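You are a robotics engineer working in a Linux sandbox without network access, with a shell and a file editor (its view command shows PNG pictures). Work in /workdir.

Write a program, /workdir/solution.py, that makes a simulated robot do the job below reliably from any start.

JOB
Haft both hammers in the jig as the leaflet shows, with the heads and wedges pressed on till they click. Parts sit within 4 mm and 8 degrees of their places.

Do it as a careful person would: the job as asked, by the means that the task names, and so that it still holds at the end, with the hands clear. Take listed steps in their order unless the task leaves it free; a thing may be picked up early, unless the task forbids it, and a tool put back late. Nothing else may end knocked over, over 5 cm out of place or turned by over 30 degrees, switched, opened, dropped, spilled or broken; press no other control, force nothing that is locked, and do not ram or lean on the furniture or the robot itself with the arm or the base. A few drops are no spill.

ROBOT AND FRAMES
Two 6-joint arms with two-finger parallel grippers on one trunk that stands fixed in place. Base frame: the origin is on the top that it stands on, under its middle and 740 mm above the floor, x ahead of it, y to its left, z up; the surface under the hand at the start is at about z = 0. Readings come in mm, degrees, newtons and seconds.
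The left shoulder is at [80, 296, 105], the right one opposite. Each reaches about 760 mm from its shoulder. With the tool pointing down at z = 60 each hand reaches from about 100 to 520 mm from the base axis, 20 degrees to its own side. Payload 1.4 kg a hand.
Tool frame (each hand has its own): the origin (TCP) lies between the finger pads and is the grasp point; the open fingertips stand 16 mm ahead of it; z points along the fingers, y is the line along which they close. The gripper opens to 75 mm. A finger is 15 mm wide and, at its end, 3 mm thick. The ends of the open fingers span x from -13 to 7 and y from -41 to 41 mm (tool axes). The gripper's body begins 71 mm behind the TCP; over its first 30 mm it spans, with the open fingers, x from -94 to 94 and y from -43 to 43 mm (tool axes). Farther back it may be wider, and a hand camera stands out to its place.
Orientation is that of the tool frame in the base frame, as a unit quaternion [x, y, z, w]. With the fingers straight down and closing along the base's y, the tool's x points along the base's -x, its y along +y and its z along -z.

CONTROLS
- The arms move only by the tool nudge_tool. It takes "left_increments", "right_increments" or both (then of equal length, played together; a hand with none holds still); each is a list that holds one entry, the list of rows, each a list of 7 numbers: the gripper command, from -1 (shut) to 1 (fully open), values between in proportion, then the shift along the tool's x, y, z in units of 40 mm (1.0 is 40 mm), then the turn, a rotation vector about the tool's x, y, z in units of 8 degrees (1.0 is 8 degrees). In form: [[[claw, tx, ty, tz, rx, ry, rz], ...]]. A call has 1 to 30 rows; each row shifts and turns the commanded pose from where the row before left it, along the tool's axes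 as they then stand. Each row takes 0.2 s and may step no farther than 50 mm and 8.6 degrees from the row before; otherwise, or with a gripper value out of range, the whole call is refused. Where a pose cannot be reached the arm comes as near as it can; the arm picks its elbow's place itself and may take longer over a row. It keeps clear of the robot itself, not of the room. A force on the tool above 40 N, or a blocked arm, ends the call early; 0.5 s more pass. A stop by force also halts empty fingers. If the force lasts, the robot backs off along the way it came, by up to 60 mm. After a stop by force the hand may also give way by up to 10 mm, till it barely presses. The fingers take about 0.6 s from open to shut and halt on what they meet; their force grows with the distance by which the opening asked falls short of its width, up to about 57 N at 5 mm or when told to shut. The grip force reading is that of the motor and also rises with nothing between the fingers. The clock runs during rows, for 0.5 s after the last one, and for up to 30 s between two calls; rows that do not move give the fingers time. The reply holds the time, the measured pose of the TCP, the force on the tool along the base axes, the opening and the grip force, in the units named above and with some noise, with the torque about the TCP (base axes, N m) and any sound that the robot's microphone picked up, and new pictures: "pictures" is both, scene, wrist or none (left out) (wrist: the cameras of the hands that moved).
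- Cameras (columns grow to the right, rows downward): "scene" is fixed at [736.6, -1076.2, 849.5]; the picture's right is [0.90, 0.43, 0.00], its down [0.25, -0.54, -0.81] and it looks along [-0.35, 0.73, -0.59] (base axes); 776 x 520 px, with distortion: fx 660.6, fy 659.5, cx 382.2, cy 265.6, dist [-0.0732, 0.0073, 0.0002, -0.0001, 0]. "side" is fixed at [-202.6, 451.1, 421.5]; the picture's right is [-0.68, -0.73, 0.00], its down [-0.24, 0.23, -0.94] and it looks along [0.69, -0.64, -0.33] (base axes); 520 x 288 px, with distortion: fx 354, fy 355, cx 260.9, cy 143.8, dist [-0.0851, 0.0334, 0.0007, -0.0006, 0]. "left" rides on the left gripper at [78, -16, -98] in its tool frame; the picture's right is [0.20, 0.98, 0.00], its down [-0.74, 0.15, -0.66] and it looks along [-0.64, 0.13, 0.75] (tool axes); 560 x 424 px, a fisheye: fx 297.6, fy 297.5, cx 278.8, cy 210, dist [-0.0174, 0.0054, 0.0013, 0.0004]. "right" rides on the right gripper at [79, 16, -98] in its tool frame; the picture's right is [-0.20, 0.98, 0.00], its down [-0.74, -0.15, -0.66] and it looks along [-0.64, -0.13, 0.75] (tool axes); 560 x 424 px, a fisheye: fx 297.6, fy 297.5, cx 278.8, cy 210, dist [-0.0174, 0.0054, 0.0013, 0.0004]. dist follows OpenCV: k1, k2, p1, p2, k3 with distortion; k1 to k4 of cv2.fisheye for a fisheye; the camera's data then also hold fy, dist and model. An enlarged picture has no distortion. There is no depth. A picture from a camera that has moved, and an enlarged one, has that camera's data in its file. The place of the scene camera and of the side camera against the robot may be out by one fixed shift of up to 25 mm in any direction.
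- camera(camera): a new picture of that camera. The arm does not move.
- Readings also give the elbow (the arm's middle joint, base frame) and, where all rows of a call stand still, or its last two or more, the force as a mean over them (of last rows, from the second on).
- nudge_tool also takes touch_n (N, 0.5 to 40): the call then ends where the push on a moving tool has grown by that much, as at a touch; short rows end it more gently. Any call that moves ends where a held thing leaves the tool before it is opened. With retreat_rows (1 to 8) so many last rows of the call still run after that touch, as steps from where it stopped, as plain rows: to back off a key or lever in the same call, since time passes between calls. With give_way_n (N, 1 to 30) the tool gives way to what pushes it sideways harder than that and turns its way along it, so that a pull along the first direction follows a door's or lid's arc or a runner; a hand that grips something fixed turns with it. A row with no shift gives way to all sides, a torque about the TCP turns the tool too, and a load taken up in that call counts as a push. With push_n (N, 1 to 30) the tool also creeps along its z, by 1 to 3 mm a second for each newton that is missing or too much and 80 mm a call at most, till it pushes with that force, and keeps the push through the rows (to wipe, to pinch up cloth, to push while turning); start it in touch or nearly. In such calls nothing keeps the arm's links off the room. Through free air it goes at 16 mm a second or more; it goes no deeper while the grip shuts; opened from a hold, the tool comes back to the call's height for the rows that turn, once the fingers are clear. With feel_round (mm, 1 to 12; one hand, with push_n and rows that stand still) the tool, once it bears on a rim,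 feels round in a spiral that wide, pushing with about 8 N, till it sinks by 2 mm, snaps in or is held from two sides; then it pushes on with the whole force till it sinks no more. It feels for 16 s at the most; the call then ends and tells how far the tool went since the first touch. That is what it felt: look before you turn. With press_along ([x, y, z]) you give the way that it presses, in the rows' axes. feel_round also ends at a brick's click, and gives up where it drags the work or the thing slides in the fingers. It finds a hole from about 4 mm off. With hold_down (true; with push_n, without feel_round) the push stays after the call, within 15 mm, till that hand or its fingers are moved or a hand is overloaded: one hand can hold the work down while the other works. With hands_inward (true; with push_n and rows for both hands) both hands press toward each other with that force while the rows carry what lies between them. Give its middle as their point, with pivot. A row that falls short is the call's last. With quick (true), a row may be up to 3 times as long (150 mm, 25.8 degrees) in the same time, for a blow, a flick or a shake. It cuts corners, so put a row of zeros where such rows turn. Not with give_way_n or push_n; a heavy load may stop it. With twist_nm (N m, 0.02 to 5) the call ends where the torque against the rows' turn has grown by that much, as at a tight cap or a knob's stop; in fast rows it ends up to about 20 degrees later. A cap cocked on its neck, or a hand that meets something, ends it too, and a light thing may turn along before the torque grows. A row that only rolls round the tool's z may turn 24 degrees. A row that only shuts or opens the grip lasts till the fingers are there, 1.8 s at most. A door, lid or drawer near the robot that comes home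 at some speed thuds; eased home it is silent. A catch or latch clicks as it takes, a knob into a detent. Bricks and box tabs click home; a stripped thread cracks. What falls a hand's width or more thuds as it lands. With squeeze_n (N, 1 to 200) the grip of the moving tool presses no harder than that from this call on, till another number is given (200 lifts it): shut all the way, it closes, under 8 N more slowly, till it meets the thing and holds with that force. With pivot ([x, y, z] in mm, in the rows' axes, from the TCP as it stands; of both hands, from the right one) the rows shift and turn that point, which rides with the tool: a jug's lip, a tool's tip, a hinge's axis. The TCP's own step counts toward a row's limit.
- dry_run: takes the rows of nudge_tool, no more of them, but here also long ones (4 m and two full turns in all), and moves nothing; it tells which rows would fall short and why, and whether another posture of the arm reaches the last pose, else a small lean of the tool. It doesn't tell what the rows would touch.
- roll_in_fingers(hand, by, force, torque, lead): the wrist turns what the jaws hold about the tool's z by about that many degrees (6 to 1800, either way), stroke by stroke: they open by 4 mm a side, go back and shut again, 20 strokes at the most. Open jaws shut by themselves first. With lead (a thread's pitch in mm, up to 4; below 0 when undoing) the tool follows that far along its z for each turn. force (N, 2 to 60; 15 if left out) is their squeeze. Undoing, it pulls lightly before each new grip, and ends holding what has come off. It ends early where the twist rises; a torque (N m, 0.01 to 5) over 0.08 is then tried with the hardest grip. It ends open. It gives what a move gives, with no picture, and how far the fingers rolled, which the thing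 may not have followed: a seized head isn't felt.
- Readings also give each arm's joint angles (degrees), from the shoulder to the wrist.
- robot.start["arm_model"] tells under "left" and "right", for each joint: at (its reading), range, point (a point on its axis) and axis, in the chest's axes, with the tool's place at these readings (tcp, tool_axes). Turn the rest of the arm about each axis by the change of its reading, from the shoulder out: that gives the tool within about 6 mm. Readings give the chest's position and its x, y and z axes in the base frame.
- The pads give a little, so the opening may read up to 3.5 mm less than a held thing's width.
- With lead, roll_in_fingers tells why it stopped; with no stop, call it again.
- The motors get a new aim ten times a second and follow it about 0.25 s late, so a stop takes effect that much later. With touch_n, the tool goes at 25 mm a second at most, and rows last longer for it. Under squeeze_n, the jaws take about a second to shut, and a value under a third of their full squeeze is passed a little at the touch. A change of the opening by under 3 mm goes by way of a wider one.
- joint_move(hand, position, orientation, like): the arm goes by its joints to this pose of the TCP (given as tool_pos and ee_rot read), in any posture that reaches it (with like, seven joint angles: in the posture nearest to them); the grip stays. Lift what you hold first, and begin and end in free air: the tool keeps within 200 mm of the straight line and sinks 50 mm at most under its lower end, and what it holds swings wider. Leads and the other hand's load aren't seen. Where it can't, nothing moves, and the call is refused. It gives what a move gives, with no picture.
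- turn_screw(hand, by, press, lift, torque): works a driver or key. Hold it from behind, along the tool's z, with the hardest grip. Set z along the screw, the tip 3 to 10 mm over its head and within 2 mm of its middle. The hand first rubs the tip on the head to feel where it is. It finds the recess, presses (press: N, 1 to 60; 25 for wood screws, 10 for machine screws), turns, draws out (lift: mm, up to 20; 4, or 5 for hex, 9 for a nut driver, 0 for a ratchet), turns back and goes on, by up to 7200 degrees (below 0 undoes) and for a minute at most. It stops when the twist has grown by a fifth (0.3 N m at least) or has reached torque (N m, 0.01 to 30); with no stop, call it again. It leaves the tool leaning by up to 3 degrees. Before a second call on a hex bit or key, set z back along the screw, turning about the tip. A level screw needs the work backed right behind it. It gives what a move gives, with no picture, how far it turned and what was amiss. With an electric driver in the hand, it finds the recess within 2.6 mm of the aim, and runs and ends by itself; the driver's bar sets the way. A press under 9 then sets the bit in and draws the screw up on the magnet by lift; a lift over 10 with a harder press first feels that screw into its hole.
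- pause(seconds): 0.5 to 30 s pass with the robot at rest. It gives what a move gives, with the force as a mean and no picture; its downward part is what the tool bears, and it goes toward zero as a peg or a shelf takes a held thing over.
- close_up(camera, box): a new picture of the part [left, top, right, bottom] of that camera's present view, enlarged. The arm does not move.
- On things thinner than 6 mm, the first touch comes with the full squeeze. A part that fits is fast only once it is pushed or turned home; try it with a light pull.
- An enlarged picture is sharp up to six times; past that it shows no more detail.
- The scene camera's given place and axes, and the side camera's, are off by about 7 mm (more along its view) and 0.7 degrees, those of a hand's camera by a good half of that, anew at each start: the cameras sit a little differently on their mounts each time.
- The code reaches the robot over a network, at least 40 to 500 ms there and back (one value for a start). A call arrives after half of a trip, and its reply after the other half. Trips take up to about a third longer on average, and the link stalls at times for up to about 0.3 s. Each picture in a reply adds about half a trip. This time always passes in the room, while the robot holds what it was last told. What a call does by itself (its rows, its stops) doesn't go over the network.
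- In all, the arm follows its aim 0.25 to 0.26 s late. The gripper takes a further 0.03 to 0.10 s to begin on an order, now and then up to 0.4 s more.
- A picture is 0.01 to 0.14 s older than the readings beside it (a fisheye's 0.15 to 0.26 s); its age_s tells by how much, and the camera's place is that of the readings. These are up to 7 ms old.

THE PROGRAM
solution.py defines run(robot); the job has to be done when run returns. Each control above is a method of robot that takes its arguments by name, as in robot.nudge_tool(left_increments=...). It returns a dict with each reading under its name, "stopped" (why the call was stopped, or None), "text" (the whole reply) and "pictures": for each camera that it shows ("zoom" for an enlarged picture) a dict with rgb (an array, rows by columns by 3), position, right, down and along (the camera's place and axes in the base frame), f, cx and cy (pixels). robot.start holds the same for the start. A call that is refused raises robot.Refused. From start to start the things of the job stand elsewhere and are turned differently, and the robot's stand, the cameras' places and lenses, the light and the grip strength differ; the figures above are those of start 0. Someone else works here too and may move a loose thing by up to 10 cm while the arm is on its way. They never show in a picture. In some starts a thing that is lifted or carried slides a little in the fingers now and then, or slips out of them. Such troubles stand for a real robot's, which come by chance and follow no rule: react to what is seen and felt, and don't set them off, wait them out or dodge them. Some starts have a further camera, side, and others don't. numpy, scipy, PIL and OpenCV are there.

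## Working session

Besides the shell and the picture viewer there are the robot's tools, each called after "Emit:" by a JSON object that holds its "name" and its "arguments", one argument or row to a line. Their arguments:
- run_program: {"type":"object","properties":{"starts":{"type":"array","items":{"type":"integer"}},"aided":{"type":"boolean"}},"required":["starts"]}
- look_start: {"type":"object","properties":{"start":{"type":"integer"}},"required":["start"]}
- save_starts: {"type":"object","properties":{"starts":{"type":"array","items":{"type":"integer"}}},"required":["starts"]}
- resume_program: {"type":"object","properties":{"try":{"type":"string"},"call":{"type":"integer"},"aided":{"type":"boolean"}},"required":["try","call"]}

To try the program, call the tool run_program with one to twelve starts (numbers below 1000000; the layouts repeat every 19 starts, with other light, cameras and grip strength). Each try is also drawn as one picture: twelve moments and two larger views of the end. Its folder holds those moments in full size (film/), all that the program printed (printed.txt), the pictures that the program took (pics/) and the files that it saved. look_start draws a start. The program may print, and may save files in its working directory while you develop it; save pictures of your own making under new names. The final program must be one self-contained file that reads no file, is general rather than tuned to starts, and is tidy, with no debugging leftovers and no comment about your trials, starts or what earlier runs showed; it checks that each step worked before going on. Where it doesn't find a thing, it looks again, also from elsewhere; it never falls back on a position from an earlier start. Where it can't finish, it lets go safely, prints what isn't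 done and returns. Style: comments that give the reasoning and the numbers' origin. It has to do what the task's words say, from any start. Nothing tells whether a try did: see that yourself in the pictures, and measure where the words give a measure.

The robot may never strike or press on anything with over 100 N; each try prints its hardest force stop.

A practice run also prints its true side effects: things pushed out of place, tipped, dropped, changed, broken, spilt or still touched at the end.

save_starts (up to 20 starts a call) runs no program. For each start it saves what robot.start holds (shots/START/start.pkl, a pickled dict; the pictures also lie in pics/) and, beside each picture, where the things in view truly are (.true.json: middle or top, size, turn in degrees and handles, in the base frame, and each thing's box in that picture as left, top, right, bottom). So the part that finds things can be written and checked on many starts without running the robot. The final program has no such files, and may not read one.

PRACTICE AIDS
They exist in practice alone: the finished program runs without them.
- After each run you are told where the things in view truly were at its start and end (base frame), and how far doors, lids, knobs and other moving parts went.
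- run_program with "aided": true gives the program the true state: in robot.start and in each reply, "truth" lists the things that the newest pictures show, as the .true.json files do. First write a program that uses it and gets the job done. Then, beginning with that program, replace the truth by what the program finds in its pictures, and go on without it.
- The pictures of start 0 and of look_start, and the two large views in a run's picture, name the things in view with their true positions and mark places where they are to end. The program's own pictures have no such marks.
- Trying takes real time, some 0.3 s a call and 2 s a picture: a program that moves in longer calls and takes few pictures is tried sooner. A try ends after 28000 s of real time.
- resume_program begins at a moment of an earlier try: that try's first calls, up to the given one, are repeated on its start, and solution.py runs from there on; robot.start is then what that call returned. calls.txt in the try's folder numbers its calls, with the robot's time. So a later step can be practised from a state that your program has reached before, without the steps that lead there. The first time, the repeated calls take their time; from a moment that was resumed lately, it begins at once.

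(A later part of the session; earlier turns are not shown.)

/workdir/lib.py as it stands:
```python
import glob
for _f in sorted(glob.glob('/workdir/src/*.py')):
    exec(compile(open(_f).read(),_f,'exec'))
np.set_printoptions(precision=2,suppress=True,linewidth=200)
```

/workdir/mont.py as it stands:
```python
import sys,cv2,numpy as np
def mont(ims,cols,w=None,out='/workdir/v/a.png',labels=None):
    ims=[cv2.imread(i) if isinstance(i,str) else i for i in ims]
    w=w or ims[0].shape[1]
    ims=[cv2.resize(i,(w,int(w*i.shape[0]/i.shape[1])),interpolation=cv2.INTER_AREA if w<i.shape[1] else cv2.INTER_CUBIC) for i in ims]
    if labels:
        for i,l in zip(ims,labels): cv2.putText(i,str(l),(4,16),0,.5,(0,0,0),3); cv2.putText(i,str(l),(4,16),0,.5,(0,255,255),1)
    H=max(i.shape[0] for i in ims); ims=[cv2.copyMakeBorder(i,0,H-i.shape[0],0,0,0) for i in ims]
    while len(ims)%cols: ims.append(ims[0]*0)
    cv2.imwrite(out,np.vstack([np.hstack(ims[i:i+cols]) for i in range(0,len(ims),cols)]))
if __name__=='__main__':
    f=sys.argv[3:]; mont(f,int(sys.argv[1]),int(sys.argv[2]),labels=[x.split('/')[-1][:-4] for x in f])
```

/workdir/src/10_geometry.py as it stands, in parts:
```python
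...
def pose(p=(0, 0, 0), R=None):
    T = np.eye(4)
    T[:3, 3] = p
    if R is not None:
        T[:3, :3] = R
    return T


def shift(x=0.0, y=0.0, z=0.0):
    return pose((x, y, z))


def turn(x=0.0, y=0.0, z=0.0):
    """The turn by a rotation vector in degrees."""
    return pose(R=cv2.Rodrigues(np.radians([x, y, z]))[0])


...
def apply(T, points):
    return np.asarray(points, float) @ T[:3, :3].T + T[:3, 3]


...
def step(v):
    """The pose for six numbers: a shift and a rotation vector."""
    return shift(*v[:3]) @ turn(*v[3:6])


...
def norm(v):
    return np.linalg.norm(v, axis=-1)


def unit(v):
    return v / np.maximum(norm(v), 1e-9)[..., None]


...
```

```bash
cd /workdir; cat runs/006_start3/out.txt | cut -c1-230; python3 mont.py 3 520 runs/006_start15/pics/*zoom.png runs/006_start7/pics/*zoom.png
```

```text
10 [ -6.16 -17.23  78.75  81.42  73.77 -73.97] t 11.9 p [ 326.8 -322.1  322.5] dp [ 0.95  0.71 -0.99] dr [-0.15 -0.34 -0.43] dq [ 0.46 -0.37  0.85 -0.92  0.63  0.67] F [-1.5, 1.6, -2.5] w 74.7
11 [  9.51 -25.82  96.52  82.09  77.08 -65.47] t 13.8 p [ 273.8 -267.7  256.3] dp [ 4.21 -0.96  2.32] dr [ 0.3  -0.54  0.43] dq [-0.91  0.52 -0.72 -0.19 -0.68 -1.13] F [0.4, -2.1, -0.5] w 74.7
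12 [ 24.9  -23.84  91.48  70.72 106.29 -48.49] t 15.9 p [ 314.  -267.6  303.8] dp [-0.57  0.54 -4.3 ] dr [-0.25  0.93  0.03] dq [ 0.    0.24  0.42  0.38 -0.19  0.19] F [0.1, -1.2, -1.9] w 74.7
13 [ 36.82 -19.17 107.6   58.26 112.91 -28.45] t 17.9 p [ 321.2 -211.   220.4] dp [-0.9  -2.25  3.63] dr [0.34 0.24 0.31] dq [-0.72 -0.43 -0.6   0.74 -0.91 -0.65] F [0.3, -1.4, 1.7] w 74.7
14 [ 30.81 -35.69 111.35  73.5   78.53 -22.1 ] t 20.3 p [ 206.2 -194.3  213.4] dp [3.11 0.76 2.36] dr [ 0.08 -0.86  0.28] dq [-0.01  0.19 -0.35 -0.5   0.27 -0.4 ] F [0.1, 0.1, 1.4] w 74.7
15 [ 58.21 -30.18 118.06  66.76 113.8  -18.89] t 22.6 p [ 225.8 -184.4  188.4] dp [-0.67 -0.86  3.19] dr [-0.08  0.12  0.11] dq [-0.11 -0.02 -0.76  0.74 -0.2  -0.11] F [1.0, -0.9, 1.1] w 74.7
16 [ 55.5  -38.49 121.26  64.55 119.46 -15.61] t 24.4 p [ 232.4 -212.5  200.5] dp [-0.1  -0.85  0.62] dr [-0.23  0.38  0.52] dq [-0.5  -0.01 -0.26  0.25 -0.66 -0.89] F [-0.4, -0.7, -1.1] w 74.7
17 [ 21.95 -36.37 112.    74.6   75.52 -13.86] t 26.9 p [ 205.1 -208.8  206.9] dp [ 2.1  -0.27 -2.1 ] dr [-0.27 -0.61  0.63] dq [-0.05 -0.13  0.6  -0.8   0.08 -0.84] F [-1.8, 0.6, -2.2] w 74.7
18 [ 48.2  -18.51 116.69  48.96  94.98 -13.78] t 29.0 p [ 265.3 -108.6  156.5] dp [-0.47 -1.38  0.35] dr [ 0.31 -0.07  0.12] dq [-0.3  -0.49  0.21  0.04 -0.28 -0.12] F [0.6, 0.1, 2.4] w 74.7
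19 [ 37.02 -13.94  86.75  81.06  85.94  -8.02] t 31.0 p [ 247.5 -152.5  253.1] dp [-0.25 -1.18 -2.89] dr [-0.16 -0.64  0.74] dq [-0.02 -0.86  1.55 -0.96  0.06 -0.88] F [-2.3, -0.2, -1.6] w 74.7
20 [ 36.02 -32.06 102.46  57.85  87.2   50.01] t 33.9 p [ 245.7 -115.4  297. ] dp [-0.23 -2.29 -0.65] dr [-0.35 -0.09  0.35] dq [-0.62 -0.14 -0.06  0.35 -0.6  -0.91] F [-0.3, 0.3, 0.8] w 74.7
21 [ 48.2  -29.74  90.73  72.72  93.18  52.63] t 35.7 p [ 197.2 -112.1  317.2] dp [ 2.61 -1.17 -1.8 ] dr [ 0.11 -0.05  0.2 ] dq [-1.5  -0.16  0.77 -0.62 -1.28 -1.13] F [0.2, -1.2, -2.2] w 74.7
22 [ 12.52 -27.62  95.58  69.69  71.76  57.95] t 37.9 p [ 269.8 -163.3  309.5] dp [0.99 0.72 1.55] dr [-0.78 -0.29  0.44] dq [ 0.48  0.62 -0.98  0.41  0.54 -0.55] F [-0.8, 0.3, -0.1] w 74.7
23 [ 55.97 -19.05 121.82  43.47 125.44  74.09] t 40.2 p [280.4 -82.7 165.6] dp [-2.22 -1.68  7.98] dr [0.25 0.24 0.24] dq [-0.07 -0.65 -1.42  2.03 -0.44 -0.09] F [0.4, 0.9, 1.8] w 74.7
24 [ 58.64 -32.69 135.71  32.31 127.05  80.77] t 41.9 p [266.5 -89.  164. ] dp [ 0.47 -1.14  4.1 ] dr [-0.39  0.32  0.16] dq [-0.54  0.09 -1.21  1.39 -0.55 -0.47] F [0.8, 1.2, 1.1] w 74.7
25 [  2.54 -33.99 102.61  59.89  72.37  84.43] t 44.5 p [ 304.5 -199.4  327.3] dp [ 1.24 -2.4  -1.94] dr [-0.6  -0.16  0.33] dq [-0.74  0.29  0.09  0.01 -0.47 -1.23] F [-1.3, 0.4, -1.7] w 74.7
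27 [ 48.13  29.98  58.81  58.21  73.53 -67.3 ] t 53.9 p [397.4 -85.8 184.3] dp [-0.08  3.04  0.2 ] dr [ 0.16 -0.08  0.9 ] dq [-0.03 -0.68  0.99 -0.41  0.57  0.7 ] F [-6.5, 6.3, -3.7] w 75.0
28 [ 52.3  -31.56 118.39  55.42  81.75 -34.54] t 56.6 p [210.7 103.7 187.5] dp [ 1.61 -4.74 -2.26] dr [ 0.13  0.03 -0.24] dq [ 0.5   0.96  0.11 -0.92  0.25  0.24] F [1.5, -0.2, 2.0] w 75.0
29 [ 53.19 -32.48 101.11  74.32  84.79  18.11] t 59.4 p [155.1 126.3 254.4] dp [ 1.43 -0.55 -3.01] dr [ 0.27  0.01 -0.53] dq [-0.49  0.18  0.59 -0.42 -0.59 -0.91] F [0.8, 1.0, -1.2] w 75.0
30 [ 54.85 -22.06 103.34  67.38  92.54  36.87] t 61.3 p [188.1  86.4 224.6] dp [0.07 1.24 2.9 ] dr [-0.05 -0.31 -0.62] dq [-0.25 -0.14 -0.54  0.32 -0.24 -0.77] F [1.3, 0.5, 0.9] w 75.0
31 [45.46  9.94 73.76 48.07 62.17 44.25] t 63.8 p [284.8 -79.8 287.1] dp [-6.11  4.24 -3.23] dr [ 0.81 -0.18  0.02] dq [ 0.44 -1.44  1.94  0.13  0.63 -0.35] F [-3.3, 1.8, -1.6] w 75.0
32 [ 43.81 -24.11  90.58  70.64  81.05  57.34] t 66.2 p [198.3  78.7 314. ] dp [-1.54 -0.59  1.74] dr [-0.43 -0.23 -0.37] dq [ 0.29 -0.19 -0.08 -0.14 -0.15 -0.04] F [-0.3, 0.4, 1.3] w 75.0
```

View /workdir/v/a.png

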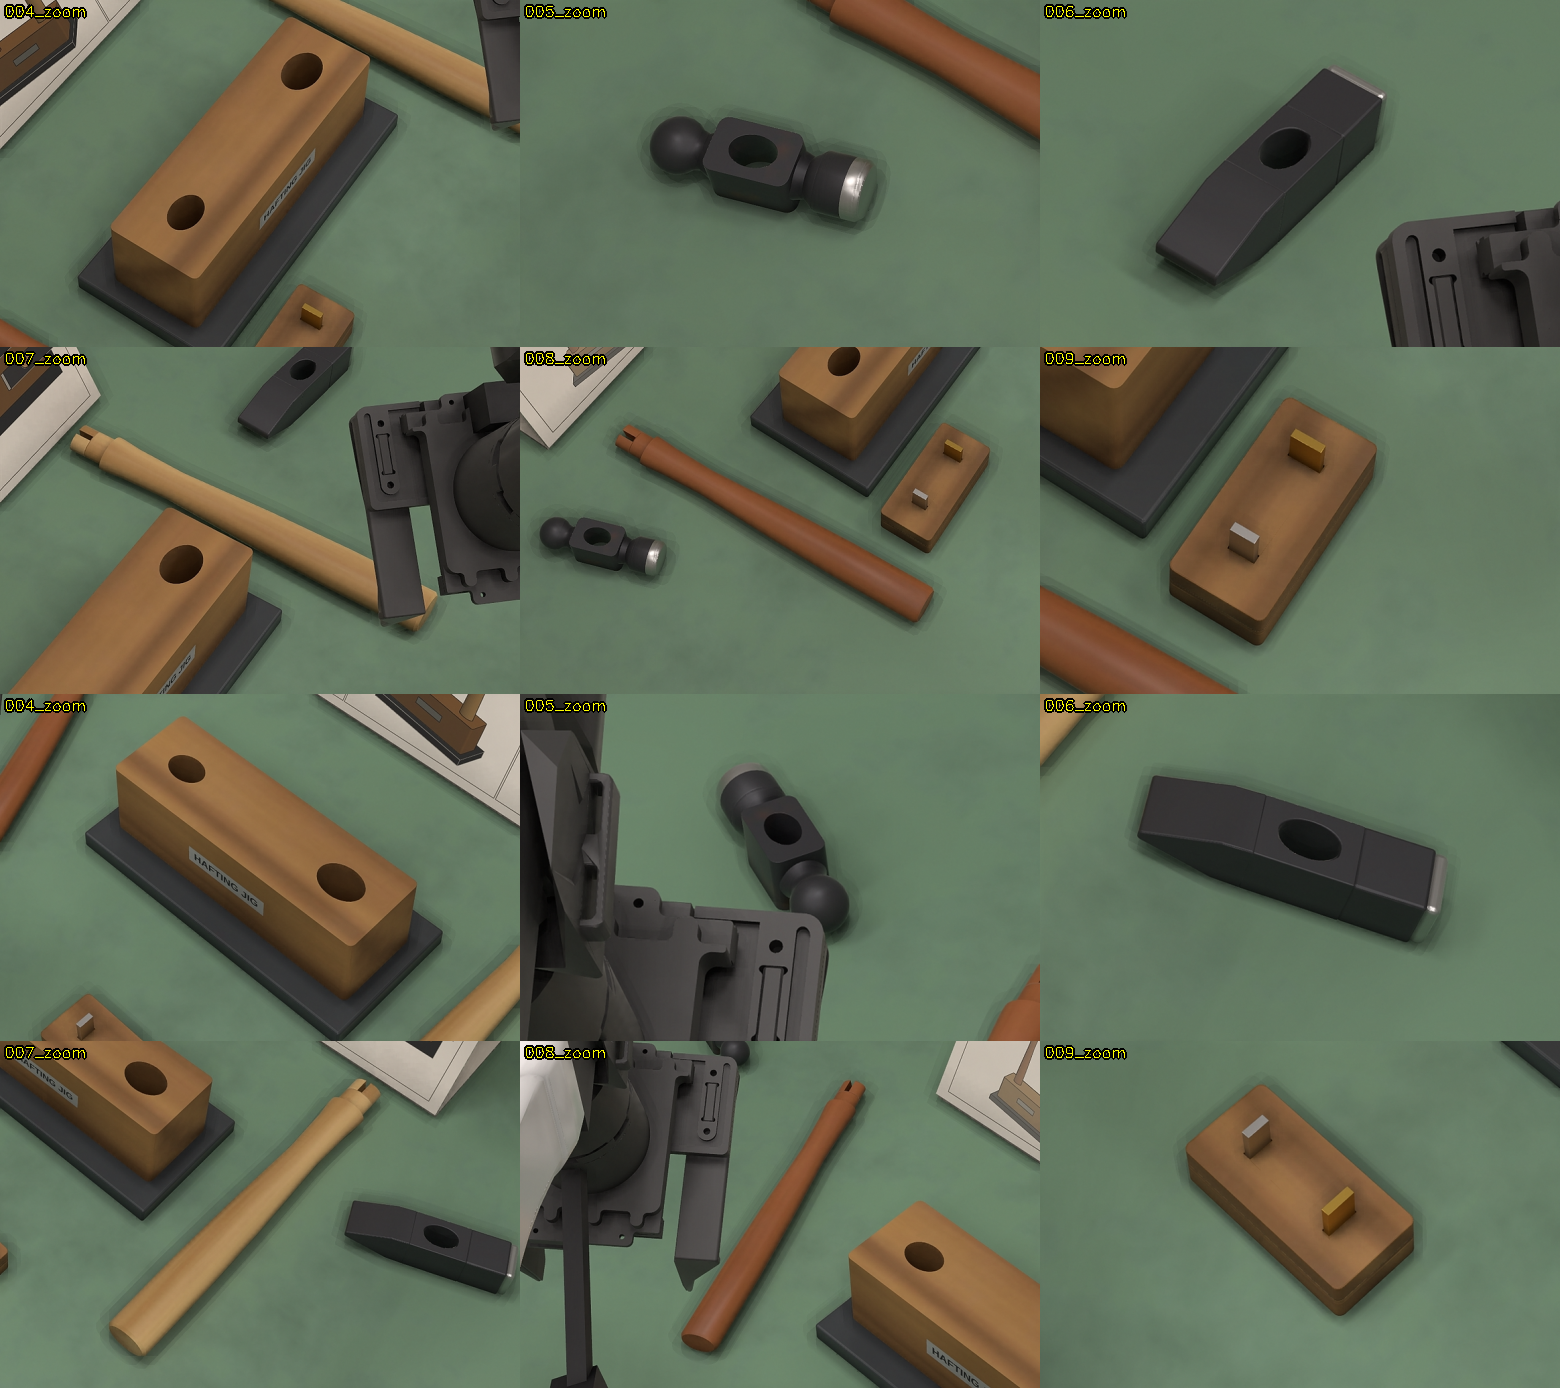

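```bash
cd /workdir; cat > t3.py <<'EOF'
import pickle,numpy as np,cv2
np.set_printoptions(precision=2,suppress=True,linewidth=200)
def lg(im):
    im=cv2.GaussianBlur(im.astype(np.float32),(0,0),1)+8
    return np.log(im[...,0]/im[...,1]),np.log(im[...,1]/im[...,2]),np.log(im@np.float32([.3,.5,.2]))
for i in range(19):
    s=pickle.load(open(f'shots/{i}/start.pkl','rb')); o=f'{i:2d} '
    for c in ('scene','left','right'):
        im=s['pictures'][c]['rgb']; a,b,l=lg(im); g=b-a
        m=(g>np.percentile(g,90)-0.12)&(l>3.8)
        m=m&(a<0)
        o+=f' {c} n{m.mean():.2f} {np.median(im[m],0)} a{np.median(a[m]):.2f}±{a[m].std():.2f} b{np.median(b[m]):.2f}±{b[m].std():.2f}'
    print(o)
EOF
python3 t3.py
```

```text
 0  scene n0.27 [123. 156. 127.] a-0.22±0.02 b0.19±0.02 left n0.42 [132. 136.  97.] a-0.02±0.01 b0.31±0.01 right n0.48 [132. 166. 141.] a-0.22±0.02 b0.16±0.02
 1  scene n0.29 [124. 159. 132.] a-0.23±0.02 b0.17±0.02 left n0.51 [162. 204. 172.] a-0.22±0.02 b0.16±0.01 right n0.42 [114. 151. 124.] a-0.26±0.02 b0.18±0.02
 2  scene n0.27 [115. 155. 136.] a-0.28±0.02 b0.12±0.02 left n0.68 [143. 147. 142.] a-0.01±0.06 b0.02±0.04 right n0.49 [127. 162. 140.] a-0.23±0.02 b0.14±0.02
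 3  scene n0.27 [109. 133. 100.] a-0.18±0.02 b0.26±0.01 left n0.47 [ 94. 112.  86.] a-0.16±0.01 b0.24±0.01 right n0.49 [108. 133. 105.] a-0.19±0.02 b0.22±0.02
 4  scene n0.39 [ 99. 124. 100.] a-0.20±0.01 b0.20±0.01 left n0.47 [ 98. 130. 109.] a-0.26±0.01 b0.15±0.01 right n0.14 [ 91. 119. 100.] a-0.25±0.02 b0.17±0.01
 5  scene n0.38 [110. 147. 126.] a-0.27±0.02 b0.14±0.01 left n0.49 [ 88. 114.  94.] a-0.24±0.01 b0.17±0.01 right n0.46 [116. 151. 132.] a-0.25±0.02 b0.13±0.02
 6  scene n0.32 [105. 132. 108.] a-0.21±0.01 b0.19±0.01 left n0.48 [ 95. 113.  89.] a-0.16±0.01 b0.22±0.01 right n0.44 [ 82. 102.  81.] a-0.19±0.01 b0.21±0.01
 7  scene n0.32 [104. 127. 104.] a-0.19±0.02 b0.19±0.01 left n0.55 [109. 134. 112.] a-0.20±0.01 b0.18±0.01 right n0.42 [ 88. 118. 100.] a-0.27±0.02 b0.15±0.02
 8  scene n0.27 [ 99. 122. 104.] a-0.20±0.02 b0.15±0.01 left n0.48 [ 72. 104.  95.] a-0.33±0.01 b0.08±0.01 right n0.47 [110. 138. 120.] a-0.21±0.01 b0.13±0.01
 9  scene n0.26 [ 86. 110.  89.] a-0.22±0.02 b0.19±0.01 left n0.52 [ 98. 126. 103.] a-0.23±0.01 b0.18±0.01 right n0.42 [ 82. 103.  83.] a-0.21±0.01 b0.20±0.01
10  scene n0.37 [ 83. 106.  87.] a-0.23±0.01 b0.19±0.01 left n0.44 [74. 94. 78.] a-0.22±0.01 b0.17±0.01 right n0.38 [ 77. 100.  84.] a-0.25±0.01 b0.17±0.01
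11  scene n0.27 [122. 151. 119.] a-0.20±0.02 b0.22±0.02 left n0.43 [117. 146. 117.] a-0.21±0.01 b0.21±0.01 right n0.34 [115. 144. 114.] a-0.21±0.02 b0.22±0.02
12  scene n0.25 [ 88. 117. 102.] a-0.27±0.02 b0.12±0.01 left n0.45 [ 94. 119. 100.] a-0.21±0.01 b0.16±0.01 right n0.50 [114. 143. 122.] a-0.21±0.02 b0.14±0.02
13  scene n0.32 [129. 167. 143.] a-0.24±0.02 b0.14±0.02 left n0.47 [104. 133. 113.] a-0.23±0.02 b0.15±0.01 right n0.45 [100. 128. 106.] a-0.22±0.02 b0.18±0.01
14  scene n0.27 [ 98. 124.  97.] a-0.22±0.02 b0.23±0.01 left n0.48 [100. 125.  99.] a-0.21±0.01 b0.22±0.01 right n0.47 [ 85. 112.  93.] a-0.25±0.01 b0.18±0.01
15  scene n0.33 [ 96. 116.  94.] a-0.18±0.02 b0.19±0.01 left n0.44 [ 85. 108.  90.] a-0.22±0.01 b0.16±0.01 right n0.47 [ 93. 115.  98.] a-0.20±0.01 b0.16±0.01
16  scene n0.30 [116. 148. 115.] a-0.22±0.02 b0.23±0.02 left n0.45 [112. 138. 106.] a-0.19±0.02 b0.24±0.01 right n0.17 [ 89. 110.  83.] a-0.20±0.01 b0.26±0.01
17  scene n0.23 [140. 171. 138.] a-0.19±0.02 b0.20±0.02 left n0.45 [117. 141. 114.] a-0.17±0.02 b0.20±0.02 right n0.46 [126. 154. 123.] a-0.18±0.02 b0.21±0.02
18  scene n0.22 [107. 133. 109.] a-0.21±0.02 b0.18±0.01 left n0.46 [ 81. 104.  85.] a-0.23±0.01 b0.18±0.01 right n0.51 [ 98. 123. 105.] a-0.21±0.02 b0.16±0.01
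```

```bash
cd /workdir; cat > src/20_solids.py <<'EOF'
# ---------------------------------------------------------------------------
# Shapes of the things, for matching their outlines to pictures
# ---------------------------------------------------------------------------

WOOD, STEEL, HOLE, METAL, PAPER = range(5)


def oval(a, b, n=32):
    t = np.arange(n) * 2 * np.pi / n
    return np.stack([a * np.cos(t), b * np.sin(t)], 1)


def oblong(a, b, r=0.0):
    """A rectangle of half sides a and b with corners rounded to r."""
    t = np.radians([0, 22.5, 45, 67.5, 90] if r else [45])
    return np.vstack([np.stack([r * np.cos(t + k * np.pi / 2) + sx * (a - r),
                                r * np.sin(t + k * np.pi / 2) + sy * (b - r)], 1)
                      for k, (sx, sy) in enumerate([(1, 1), (-1, 1), (-1, -1), (1, -1)])])


def stack(sections, axis=2):
    """Rings of points from (place along the axis, outline) pairs."""
    rings = np.array([np.c_[outline, np.full(len(outline), at)] for at, outline in sections])
    return np.roll(rings, axis + 1, axis=2)


class Solid:
    """A body skinned over stacks of rings, with flat marks (rims of holes) on it.
    It keeps short bits of edge with the normals of the faces on their two sides,
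    and the convex slices between the rings, which tell what it hides."""

    def __init__(self, bodies, marks=(), pitch=3.0):
        edges, self.slices = [], []
        for rings, material in bodies:
            ahead = np.roll(rings, -1, axis=1)
            axis = unit(rings[-1].mean(0) - rings[0].mean(0))
            sides = unit(np.cross(ahead[1:] - rings[:-1], rings[1:] - ahead[:-1]))
            cap = np.broadcast_to(axis, sides[:1].shape)
            faces = np.concatenate([-cap, sides, cap])
            edges.append((rings, ahead, faces[:-1], faces[1:], material))
            edges.append((rings[:-1], rings[1:], np.roll(sides, 1, axis=1), sides, material))
            for low, high in zip(rings, rings[1:]):
                if np.ptp(np.r_[low, high] @ axis) > 0.05:
                    planes = ConvexHull(np.r_[low, high], qhull_options="QJ").equations
                    self.slices.append(planes[np.unique(planes.round(2), axis=0, return_index=True)[1]])
        for ring, normal, material in marks:
            face = np.broadcast_to(np.array(normal, float), ring.shape)
            ahead = np.roll(ring, -1, axis=0)
            outward = unit(np.cross(ahead - ring, face))
            outward *= np.sign(((ring - ring.mean(0)) * outward).sum(1))[:, None]
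            edges.append((ring, ahead, face, 1e-3 * outward - face, -1 - material))
        rows = np.vstack([np.c_[np.hstack([np.reshape(v, (-1, 3)) for v in e[:4]]), np.full(np.size(e[0]) // 3, e[4])]
                          for e in edges])
        length = norm(rows[:, 3:6] - rows[:, :3])
        rows, length = rows[length > 1e-3], length[length > 1e-3]
        count = np.ceil(length / pitch).astype(int)
        share = np.concatenate([(np.arange(n) + 0.5) / n for n in count])[:, None]
        rows = np.repeat(rows, count, axis=0)
        self.points = rows[:, :3] + share * (rows[:, 3:6] - rows[:, :3])
        self.along = unit(rows[:, 3:6] - rows[:, :3])
        self.left, self.right = rows[:, 6:9], rows[:, 9:12]
        self.is_mark = rows[:, 12] < 0
        self.material = np.where(self.is_mark, -1 - rows[:, 12], rows[:, 12]).astype(int)
        self.smooth = (self.left * self.right).sum(1) > np.cos(np.radians(28))
        self.corners = np.vstack([rings.reshape(-1, 3) for rings, _ in bodies])
        self.middle = (self.corners.min(0) + self.corners.max(0)) / 2
        self.radius = norm(self.corners - self.middle).max()

    def hides(self, eye, points, grow=0.0):
        """Which points lie behind or in this body, grown by some mm, as seen from the eye."""
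        rays, hidden = points - eye, np.zeros(len(points), bool)
        for planes in self.slices:
            room = grow - planes[:, :3] @ eye - planes[:, 3]
            rate = rays @ planes[:, :3].T
            t = room / np.where(np.abs(rate) < 1e-9, 1e-9, rate)
            hidden |= np.where(rate < 0, t, 0).max(1) < np.minimum(np.where(rate >= 0, t, 1).min(1), 1)
        return hidden

    def outline(self, eye):
        """The bits of edge that bound the body or a mark as seen from the eye: their
        indices, and their outward normals at right angles to the line of sight."""
        rays = unit(self.points - eye)
        a, b = (self.left * rays).sum(1), (self.right * rays).sum(1)
        chosen = np.flatnonzero(np.where(self.is_mark, a < -0.15, a * b < 0))
        rays, middle = rays[chosen], unit(self.left[chosen] + self.right[chosen])
        normals = unit(np.cross(self.along[chosen], rays))
        normals *= np.sign((normals * middle).sum(1))[:, None]
        rounded = unit(middle - rays * (middle * rays).sum(1)[:, None])
        return chosen, np.where(self.smooth[chosen, None], rounded, normals)

EOF
cat > src/30_vision.py <<'EOF'
# ---------------------------------------------------------------------------
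# Pictures, and fitting outlines to them
# ---------------------------------------------------------------------------

def soft(x):
    return 1 / (1 + np.exp(-np.clip(x, -30, 30)))


def tints(rgb):
    """Log red over green, log green over blue and log brightness. The first two
    do not change with shadow; the offset of 8 tames the grain in dark pixels."""
    rgb = rgb + np.float32(8)
    return np.stack([np.log(rgb[..., 0] / rgb[..., 1]), np.log(rgb[..., 1] / rgb[..., 2]),
                     np.log(rgb @ np.float32([0.3, 0.5, 0.2]))], -1)


class View:
    """A picture with its camera. Colours are taken relative to the green mat,
    which cancels the light and the camera's cast."""

    def __init__(self, picture, mat=None):
        self.rgb = cv2.GaussianBlur(np.asarray(picture["rgb"], np.float32), (0, 0), 0.7)
        self.size = np.array(self.rgb.shape[1::-1])
        axes = np.array([picture["right"], picture["down"], picture["along"]], float).T
        self.told = pose(picture["position"], Rotation.from_matrix(axes).as_matrix())
        self.pose = self.told
        self.f = np.array([picture["f"], picture.get("fy", picture["f"])], float)
        self.centre = np.array([picture["cx"], picture["cy"]], float)
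        self.model, self.dist = picture.get("model"), np.array(picture.get("dist", np.zeros(5)), float)
        self.screens = []       # (solid, its pose in the camera's frame, margin): what may stand in the way
        t = tints(self.rgb[::4, ::4]).reshape(-1, 3)
        green = t[(t[:, 1] - t[:, 0] > 0.27) & (t[:, 1] - t[:, 0] < 0.55) & (t[:, 0] < 0.06) & (t[:, 2] > 3.9)]
        if len(green) > 0.04 * len(t):
            mat = np.append(np.median(green[:, :2], axis=0), np.percentile(green[:, 2], 65))
        self.mat = np.array([-0.22, 0.18, 4.85]) if mat is None else mat

    def project(self, points):
        """Pixels of points given in the camera's frame."""
        xy, z, k = points[..., :2], points[..., 2:], self.dist
        if self.model == "fisheye":
            r = np.maximum(norm(xy)[..., None], 1e-9)
            t = np.arctan2(r, z)
            return self.centre + self.f * xy / r * t * np.polyval([k[3], k[2], k[1], k[0], 1], t * t)
        xy = np.where(z > 1, xy / np.maximum(z, 1), 1e3)
        r2 = np.minimum((xy * xy).sum(-1, keepdims=True), 1.5)
        return self.centre + self.f * xy * (1 + k[0] * r2 + k[1] * r2 * r2)

    def pixels(self, points):
        return self.project(apply(inv(self.pose), points))

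    def covers(self, pixels, border=3):
        inside = ((pixels >= border) & (pixels <= self.size - 1 - border)).all(-1)
        return inside & (norm(pixels - self.centre) < 305) if self.model == "fisheye" else inside

    def colours(self, pixels):
        flat = np.float32(pixels).reshape(-1, 2)
        rows = np.resize(flat, (-(-len(flat) // 512), 512, 2))
        rgb = cv2.remap(self.rgb, rows, None, cv2.INTER_LINEAR, borderMode=cv2.BORDER_REPLICATE)
        return rgb.reshape(-1, 3)[:len(flat)].reshape(*pixels.shape[:-1], 3)

    def likeness(self, rgb):
        """How much colours look like each material, and like the mat (last), 0 to 1.
        Against the mat, greys read about +0.27 red and -0.2 yellow, the woods over
        +0.5 red; the blackened steel is under half as bright even on its lit side."""
        red, yellow, light = np.moveaxis(tints(rgb) - self.mat, -1, 0)
        wood = soft((red + 0.5 * yellow - 0.38) / 0.05)
        not_green = soft((red - yellow - 0.17) / 0.04)
        steel = (1 - wood) * np.maximum(not_green * soft((-0.3 - light) / 0.08), soft((-1.0 - light) / 0.08))
        pale = (1 - wood) * not_green * soft((light + 0.3) / 0.08)
        mat = (1 - wood) * (1 - not_green) * soft((light + 1.0) / 0.08)
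        return np.stack([wood, steel, soft(-light / 0.4), pale, pale, mat], -1)


class Edges:
    """What a picture shows across the outline that a solid would have at a pose
    (in the camera's frame): for each bit of the outline, how strong a fitting edge
    is at each pixel's distance along its normal, up to reach."""

    def __init__(self, view, solid, T, reach, screens=(), part=None, most=260):
        eye = inv(T)[:3, 3]
        chosen, normals = solid.outline(eye)
        points = solid.points[chosen]
        pixels = view.project(apply(T, points))
        keep = np.flatnonzero(view.covers(pixels) & (True if part is None else part(points)))
        cell = 3.0      # pixels: edges nearer than this to each other would tell the same twice
        while True:
            cells = np.floor(pixels[keep] / cell) @ [1, 4096] + 0.1 * solid.material[chosen[keep]]
            keep = keep[np.unique(cells, return_index=True)[1]]
            if len(keep) <= most:
                break
            cell *= 1.4
        lifted = points[keep] + 0.4 * normals[keep] + 0.8 * unit(eye - points[keep])
        keep = keep[~solid.hides(eye, lifted)]
        for other, place, margin in (*view.screens, *screens):
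            keep = keep[~other.hides(inv(place)[:3, 3], apply(inv(place) @ T, points[keep]), margin)]
        self.count, self.reach = len(keep), reach
        if not self.count:
            return
        self.local, self.material = points[keep], solid.material[chosen[keep]]
        self.points, self.normals = apply(T, self.local), normals[keep] @ T[:3, :3].T
        self.pixels = pixels[keep]
        self.across = view.project(self.points + 0.1 * self.normals) - self.pixels
        self.scale = norm(self.across) / 0.1       # pixels per mm
        self.across = unit(self.across)
        self.offsets = np.arange(-reach, reach + 1.0)
        line = self.pixels[:, None] + np.arange(-reach - 2, reach + 3.0)[:, None] * self.across[:, None]
        aside = self.across[:, None, ::-1] * [1.2, -1.2]
        rgb = (view.colours(line - aside) + view.colours(line) + view.colours(line + aside)) / 3
        like = view.likeness(rgb)[np.arange(self.count), :, self.material]
        drop = np.clip(like[:, :-4] - like[:, 4:], 0, 1)
        slope = norm(rgb[:, 3:-1] - rgb[:, 1:-3]) / 2
        fits = np.where(self.material[:, None] == HOLE, np.minimum(8 * drop, 1), 0.3 * like[:, :-4] + 0.7 * drop)
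        self.slope = slope * view.covers(line[:, 2:-2], 1)
        self.strength = fits * self.slope / (self.slope + 5)
        self.lever = np.c_[self.normals, np.radians(np.cross(self.points, self.normals))] * self.scale[:, None]

    def peaks(self):
        """The four best edges on each normal: offsets to a fraction of a pixel, strengths."""
        s, row = self.slope, np.arange(self.count)[:, None]
        top = (s[:, 1:-1] > s[:, :-2]) & (s[:, 1:-1] >= s[:, 2:])
        strength = np.where(top, self.strength[:, 1:-1], 0)
        best = np.argsort(-strength, axis=1)[:, :4]
        before, at, after = s[row, best], s[row, best + 1], s[row, best + 2]
        fraction = 0.5 * (after - before) / np.maximum(2 * at - before - after, 1e-6)
        return self.offsets[best + 1] + np.clip(fraction, -0.5, 0.5), strength[row, best]


class Fit:
    """Fits unknowns x so that the outlines of solids lie on the pictures' edges.

    items: (view, solid) or (view, solid, part), where part picks the points to use.
    places(x): the pose of each item's solid in its camera's frame.
    spread: how far x is expected to be from zero (standard deviations, or a covariance)."""

    def __init__(self, items, places, spread, start=None):
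        self.items, self.places = items, places
        spread = np.asarray(spread, float)
        self.prior = np.diag(spread ** 2) if spread.ndim == 1 else spread
        self.x = np.zeros(len(self.prior)) if start is None else np.array(start, float)
        self.cov = self.prior

    def measure(self, reach):
        """The edges near the present outlines, and how x moves each bit across them."""
        now = self.places(self.x)
        sizes = 1e-3 * np.sqrt(np.diag(self.prior))
        nudged = [self.places(self.x + d) for d in np.diag(sizes)]
        self.edges, rates = [], []
        for i, (view, solid, *part) in enumerate(self.items):
            others = [(item[1], now[j], 0.3) for j, item in enumerate(self.items) if j != i and item[0] is view]
            edges = Edges(view, solid, now[i], int(np.ceil(reach)), others, *part)
            self.edges.append(edges)
            if edges.count:
                D = np.array([T[i] @ inv(now[i]) for T in nudged])
                moves = np.c_[D[:, :3, 3], np.degrees(D[:, [2, 0, 1], [1, 2, 0]] - D[:, [1, 2, 0], [2, 0, 1]]) / 2]
                rates.append(edges.lever @ (moves / sizes[:, None]).T)
        return [e for e in self.edges if e.count], rates

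    def search(self, reach, rounds=6, tries=500):
        """A wide search for a first hold: draws of x are scored by the edge strength
        under their outlines, and the draws close in on the best ones."""
        random, cov = np.random.default_rng(0), self.prior * 1.5
        for k in range(rounds):
            edges, rates = self.measure(reach)
            if not edges:
                break
            rate = np.vstack(rates)
            draws = random.standard_normal((tries, len(cov))) @ np.linalg.cholesky(cov).T
            moved = draws @ rate.T
            blur = float(np.clip(0.2 * moved.std(), 1.0, 12))
            field = cv2.GaussianBlur(np.vstack([e.strength for e in edges]), (0, 1), blur, sigmaY=1e-3)
            field = np.pad(field * blur, ((0, 0), (1, 1)))
            index = np.clip(np.rint(moved + edges[0].reach + 1), 0, field.shape[1] - 1).astype(int)
            total = self.x + draws
            score = field[np.arange(len(field)), index].mean(1)
            score *= np.exp(-0.01 * (total @ np.linalg.inv(self.prior) * total).sum(1))
            best = draws[np.argsort(-score)[:max(12, tries // 20)]]
            self.x = self.x + best[:6].mean(0)
            cov = np.cov(best.T).reshape(cov.shape) + 0.08 * cov
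        return self

    def refine(self, widths=(5, 2.5, 1.3, 0.8)):
        """Least squares to the nearest strong edges within a narrowing band (pixels)."""
        weight0 = np.linalg.inv(self.prior)
        for width in widths:
            edges, rates = self.measure(3 * width + 2)
            self.misses = np.zeros(0)
            if not edges:
                break
            rate = np.vstack(rates)
            offsets, strengths = (np.vstack(v) for v in zip(*[e.peaks() for e in edges]))
            dx, row = np.zeros(len(self.x)), np.arange(len(rate))
            for _ in range(4):
                miss = offsets - (rate @ dx)[:, None]
                trust = strengths * np.exp(-0.5 * (miss / (1.5 * width)) ** 2)
                best = trust.argmax(1)
                # Neighbouring bits share their errors, so each counts as if good to 1.5 pixels only.
                weight = trust[row, best] / max(width, 1.5) ** 2
                H = rate.T @ (weight[:, None] * rate) + weight0
                dx = np.linalg.solve(H, rate.T @ (weight * offsets[row, best]) - weight0 @ self.x)
            self.x, self.cov = self.x + dx, np.linalg.inv(H)
            self.misses = np.where(strengths[row, best] > 0.1, offsets[row, best] - rate @ dx, np.inf)
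        ends = np.cumsum([0] + [e.count for e in self.edges])
        self.hits = [np.abs(self.misses[a:b]) < 1.6 * widths[-1] + 0.3 for a, b in zip(ends, ends[1:])]
        return self

    def share(self, i=0):
        """The part of an item's visible outline that lies on an edge."""
        return self.hits[i].mean() if len(self.hits[i]) >= 8 else 0.0

EOF
cat > models.py <<'EOF'
from lib import *
def ring3(outline,z,at=(0,0)): return np.c_[outline+at,np.full(len(outline),z)]
def jig(p):
    return Solid([(stack([(0,oblong(p['pa'],p['pb'],p['pr'])),(p['ph']-p['pc'],oblong(p['pa'],p['pb'],p['pr'])),(p['ph'],oblong(p['pa']-p['pc'],p['pb']-p['pc'],p['pr']))]),STEEL),
                  (stack([(p['ph'],oblong(p['ba'],p['bb'],p['br'])),(p['h'],oblong(p['ba'],p['bb'],p['br']))]),WOOD)],
                 [(ring3(oval(p['sa'],p['sb']),p['h'],(-p['sx'],0)),(0,0,1),HOLE),(ring3(oval(p['la'],p['lb']),p['h'],(p['lx'],0)),(0,0,1),HOLE)])
JIG=dict(pa=112,pb=52,pr=2,pc=1,ph=12,ba=100,bb=30,br=4,h=74,sx=62,sa=14,sb=10.5,lx=62,la=17,lb=12.5)
def draw(view,fit,k=1,img=None):
    im=np.ascontiguousarray(view.rgb[...,::-1].clip(0,255).astype(np.uint8)) if img is None else img
    if k!=1: im=cv2.resize(im,None,fx=k,fy=k,interpolation=cv2.INTER_CUBIC)
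    hits=getattr(fit,'hits',None)
    fit.measure(3) if hits is None else None
    for i,(it,e) in enumerate(zip(fit.items,fit.edges)):
        if it[0] is view and e.count:
            for j,u in enumerate(e.pixels):
                ok=hits is None or hits[i][j]
                cv2.circle(im,tuple((((u+.5)*k-.5)*8).round().astype(int)),9,(255,255,0) if ok else (0,0,255),-1,cv2.LINE_AA,3)
    return im
def truth_pose(t): return shift(t['centre'][0],t['centre'][1],0)@turn(z=t['yaw'])
EOF
cat > t4.py <<'EOF'
from models import *; import pickle,time; from mont import mont
S=jig(JIG); ims=[]
for st in (3,13,15,7):
    D=pickle.load(open(f'runs/006_start{st}/pics.pkl','rb')); J=truth_pose(D['truth']['hafting jig'])
    for i in (1,8,15):
        v=View(D['pics'][i]['pic']); t0=time.time()
        f=Fit([(v,S)],lambda x:[inv(v.told@step(x))@J],[8,8,8,.7,.7,.7] if i<7 else [6,6,6,3,3,3]).search(90 if i<7 else 45).refine((8,5,3,2,1.3))
        print(st,i,f.x,f.share(),time.time()-t0); ims.append(draw(v,f))
mont(ims,3,520)
EOF
python3 t4.py
```

```text
3 1 [20.43 22.94  1.59  1.11 -0.27  0.87] 0.6581632653061225 0.26264405250549316
3 8 [ 2.91  0.64 -3.72  2.58 -1.66  4.18] 0.9576719576719577 0.16266107559204102
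3 15 [-1.42  0.09 -7.    2.53 -2.48  2.18] 0.9775280898876404 0.15991425514221191
13 1 [-14.37  26.18   6.74   0.35   0.99   0.22] 0.5641025641025641 0.20905661582946777
13 8 [-1.2   0.47 -4.43  0.79  0.12 -0.95] 0.9797979797979798 0.14690160751342773
13 15 [ 2.99 -4.75 -6.92  0.54 -0.33 -0.17] 0.9560975609756097 0.1508638858795166
15 1 [15.65 23.33  6.31  1.2  -0.38 -0.33] 0.6323529411764706 0.2156827449798584
15 8 [ 1.77  4.32 -9.92 -0.28 -0.95  0.85] 0.9735449735449735 0.14616656303405762
15 15 [  2.5    2.58 -12.59  -0.08  -0.15   1.75] 0.9831460674157303 0.14436936378479004
7 1 [-4.09 13.18  3.94  0.35  0.24 -0.46] 0.7077922077922078 0.2399916648864746
7 8 [-1.65 -0.03  3.65  2.42 -3.5   2.26] 0.9704142011834319 0.14020490646362305
7 15 [ 5.8  -2.89  2.23  2.58 -1.82  6.15] 0.8571428571428571 0.1662895679473877
```

View /workdir/v/a.png

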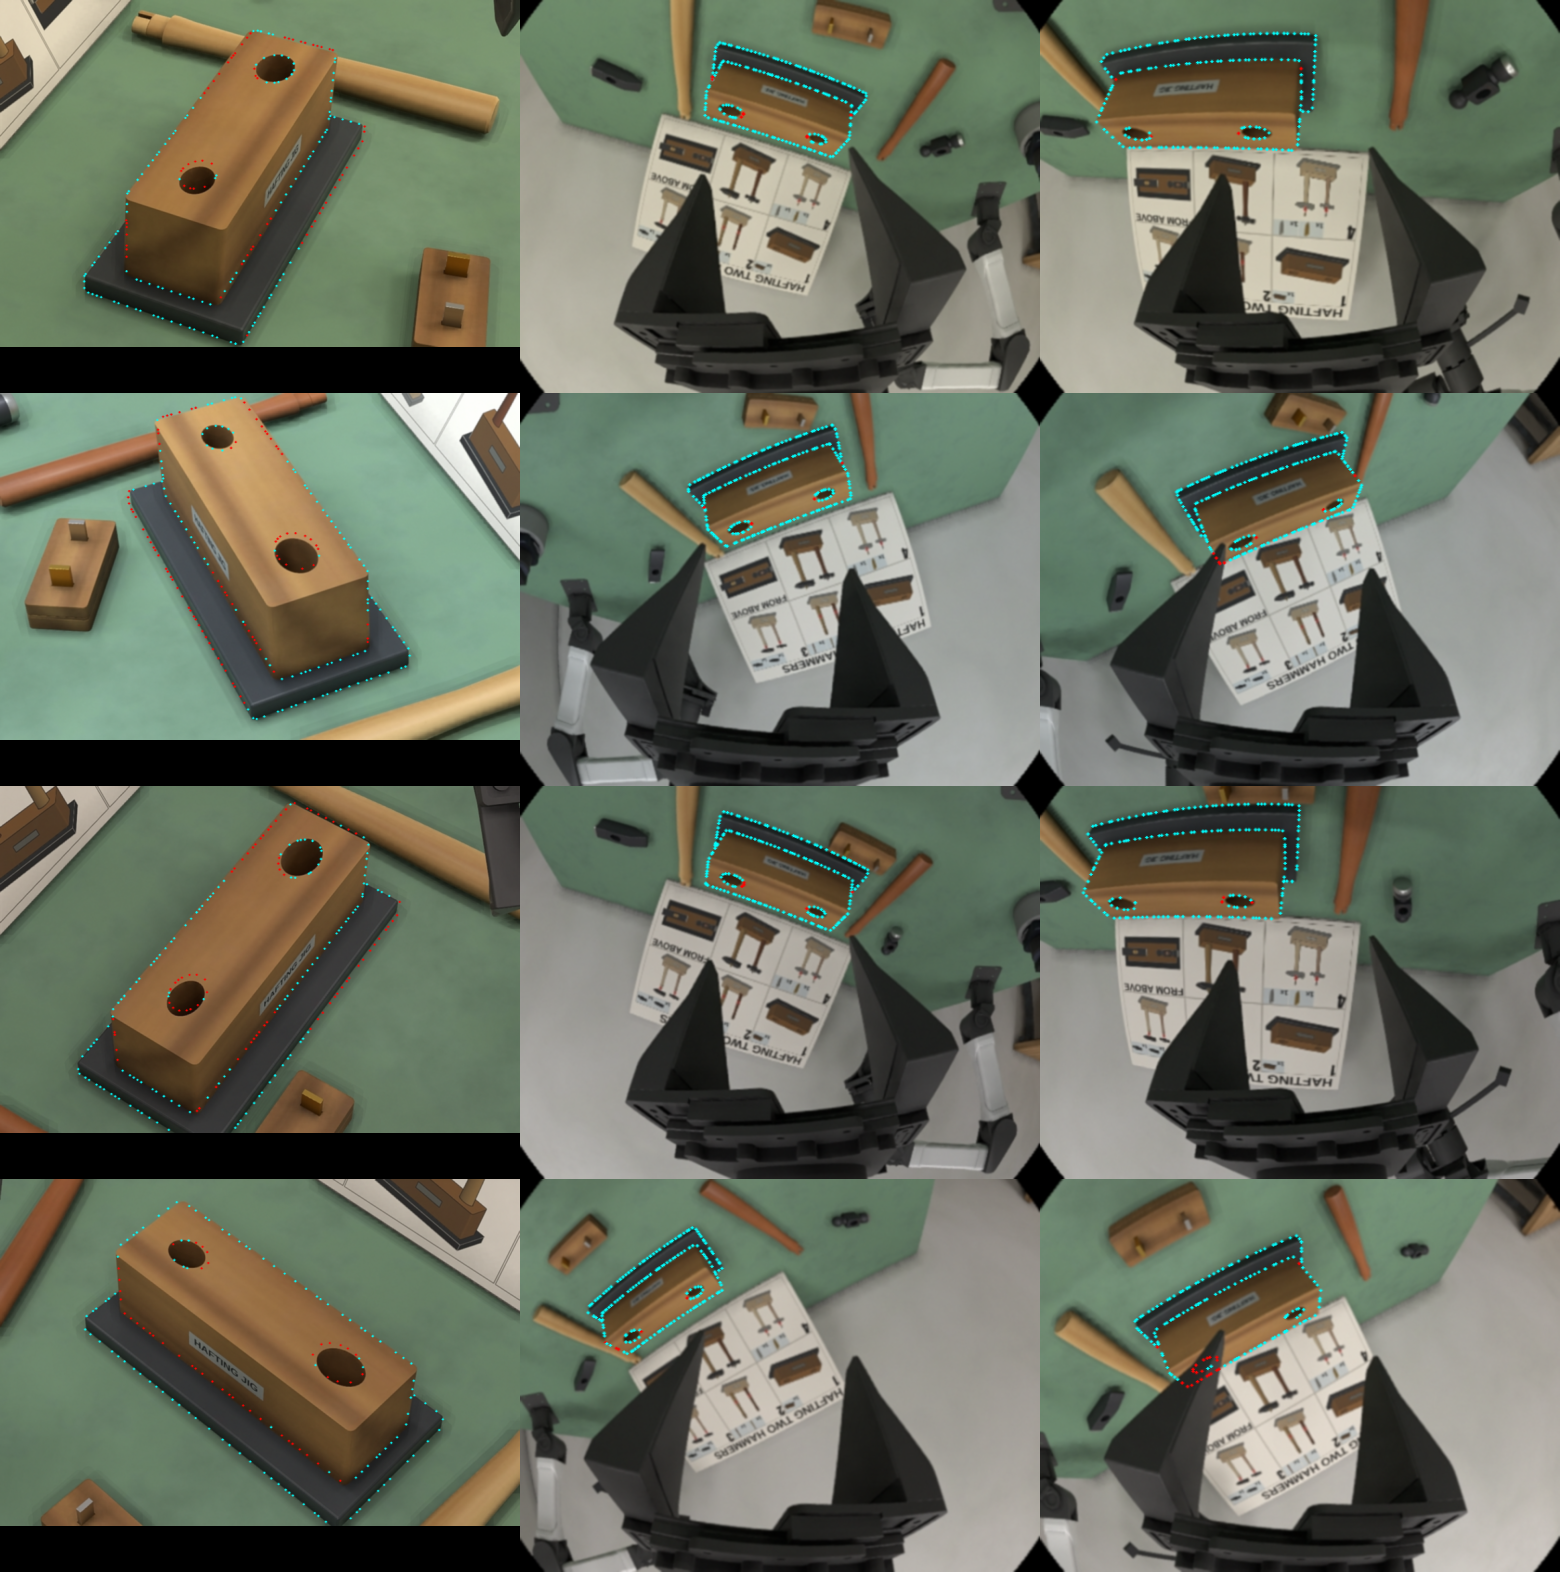

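```bash
cd /workdir; cat >> models.py <<'EOF'
from scipy.spatial import cKDTree
def shapefit(make,p,free,obs,widths=(8,5,3,2,1.3,1,1),sig=3.0):
    """obs: list of dict(view, place(x)->T cam, spread, x, part)"""
    p=dict(p)
    for w in widths:
        S=make(p); dS=[]
        for k in free:
            q=dict(p); q[k]+=1e-4; s2=make(q)
            if len(s2.points)!=len(S.points): q[k]-=2e-4; dS.append((S.points-make(q).points)/1e-4)
            else: dS.append((s2.points-S.points)/1e-4)
        tree=cKDTree(S.points); H=np.eye(len(free))/sig**2; g=np.zeros(len(free)); rs=[]
        for o in obs:
            f=Fit([(o['view'],S,*([o['part']] if 'part' in o else []))],lambda x:[o['place'](x)],o['spread'],o.get('x')); f.refine((w,)); o['x']=f.x; o['fit']=f
            es,rates=f.measure(3*w+2)
            if not es: continue
            e=es[0]; off,st=e.peaks(); tr=st*np.exp(-.5*(off/(1.5*w))**2); b=tr.argmax(1); r=np.arange(e.count); wt=tr[r,b]/max(w,1.5)**2; m=off[r,b]
            idx=tree.query(e.local)[1]; T=o['place'](f.x)
            B=np.array([((d[idx]@T[:3,:3].T)*e.normals).sum(1)*e.scale for d in dS]).T; A=rates[0]
            W0=np.linalg.inv(f.prior); Haa=A.T@(wt[:,None]*A)+W0; Hab=A.T@(wt[:,None]*B); ga=A.T@(wt*m)-W0@f.x
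            H+=B.T@(wt[:,None]*B)-Hab.T@np.linalg.solve(Haa,Hab); g+=B.T@(wt*m)-Hab.T@np.linalg.solve(Haa,ga); rs.append(np.sqrt((wt*m*m).sum()/wt.sum()))
            f.refine((w,))
        d=np.linalg.solve(H,g)
        for k,v in zip(free,d): p[k]+=v
    print('rms',np.array(rs)); sd=np.sqrt(np.diag(np.linalg.inv(H)))
    print({k:f'{p[k]:.2f}±{s:.2f}' for k,s in zip(free,sd)})
    return p
EOF
cat > t5.py <<'EOF'
from models import *; import pickle,time; from mont import mont
S=jig(JIG); obs=[]
for st in (3,13,15,7):
    D=pickle.load(open(f'runs/006_start{st}/pics.pkl','rb')); J=truth_pose(D['truth']['hafting jig'])
    for i in (1,4,5,6):
        v=View(D['pics'][i]['pic'])
        o=dict(view=v,place=lambda x,v=v,J=J:inv(v.told@step(x))@J,spread=[15,15,15,.7,.7,.7])
        if i>1: o['x']=x1
        else: o['x']=x1=Fit([(v,S)],lambda x:[o['place'](x)],o['spread']).search(90).refine((8,5)).x
        obs.append(o)
p=shapefit(jig,JIG,[k for k in JIG if k not in('pa','pb','h','pc')],obs)
mont([draw(o['view'],o['fit']) for o in obs[::4]],2,776)
EOF
python3 t5.py
```

```text
rms [0.17 0.14 0.63 0.58 0.17 0.42 0.14 1.01 0.21 0.12 0.18 0.26 0.3  0.12 0.13 0.13]
{'pr': '0.88±0.39', 'ph': '13.38±0.17', 'ba': '100.20±0.14', 'bb': '32.20±0.06', 'br': '3.71±0.25', 'sx': '65.14±0.17', 'sa': '13.58±0.13', 'sb': '10.08±0.11', 'lx': '65.15±0.16', 'la': '16.45±0.13', 'lb': '12.17±0.09'}
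```

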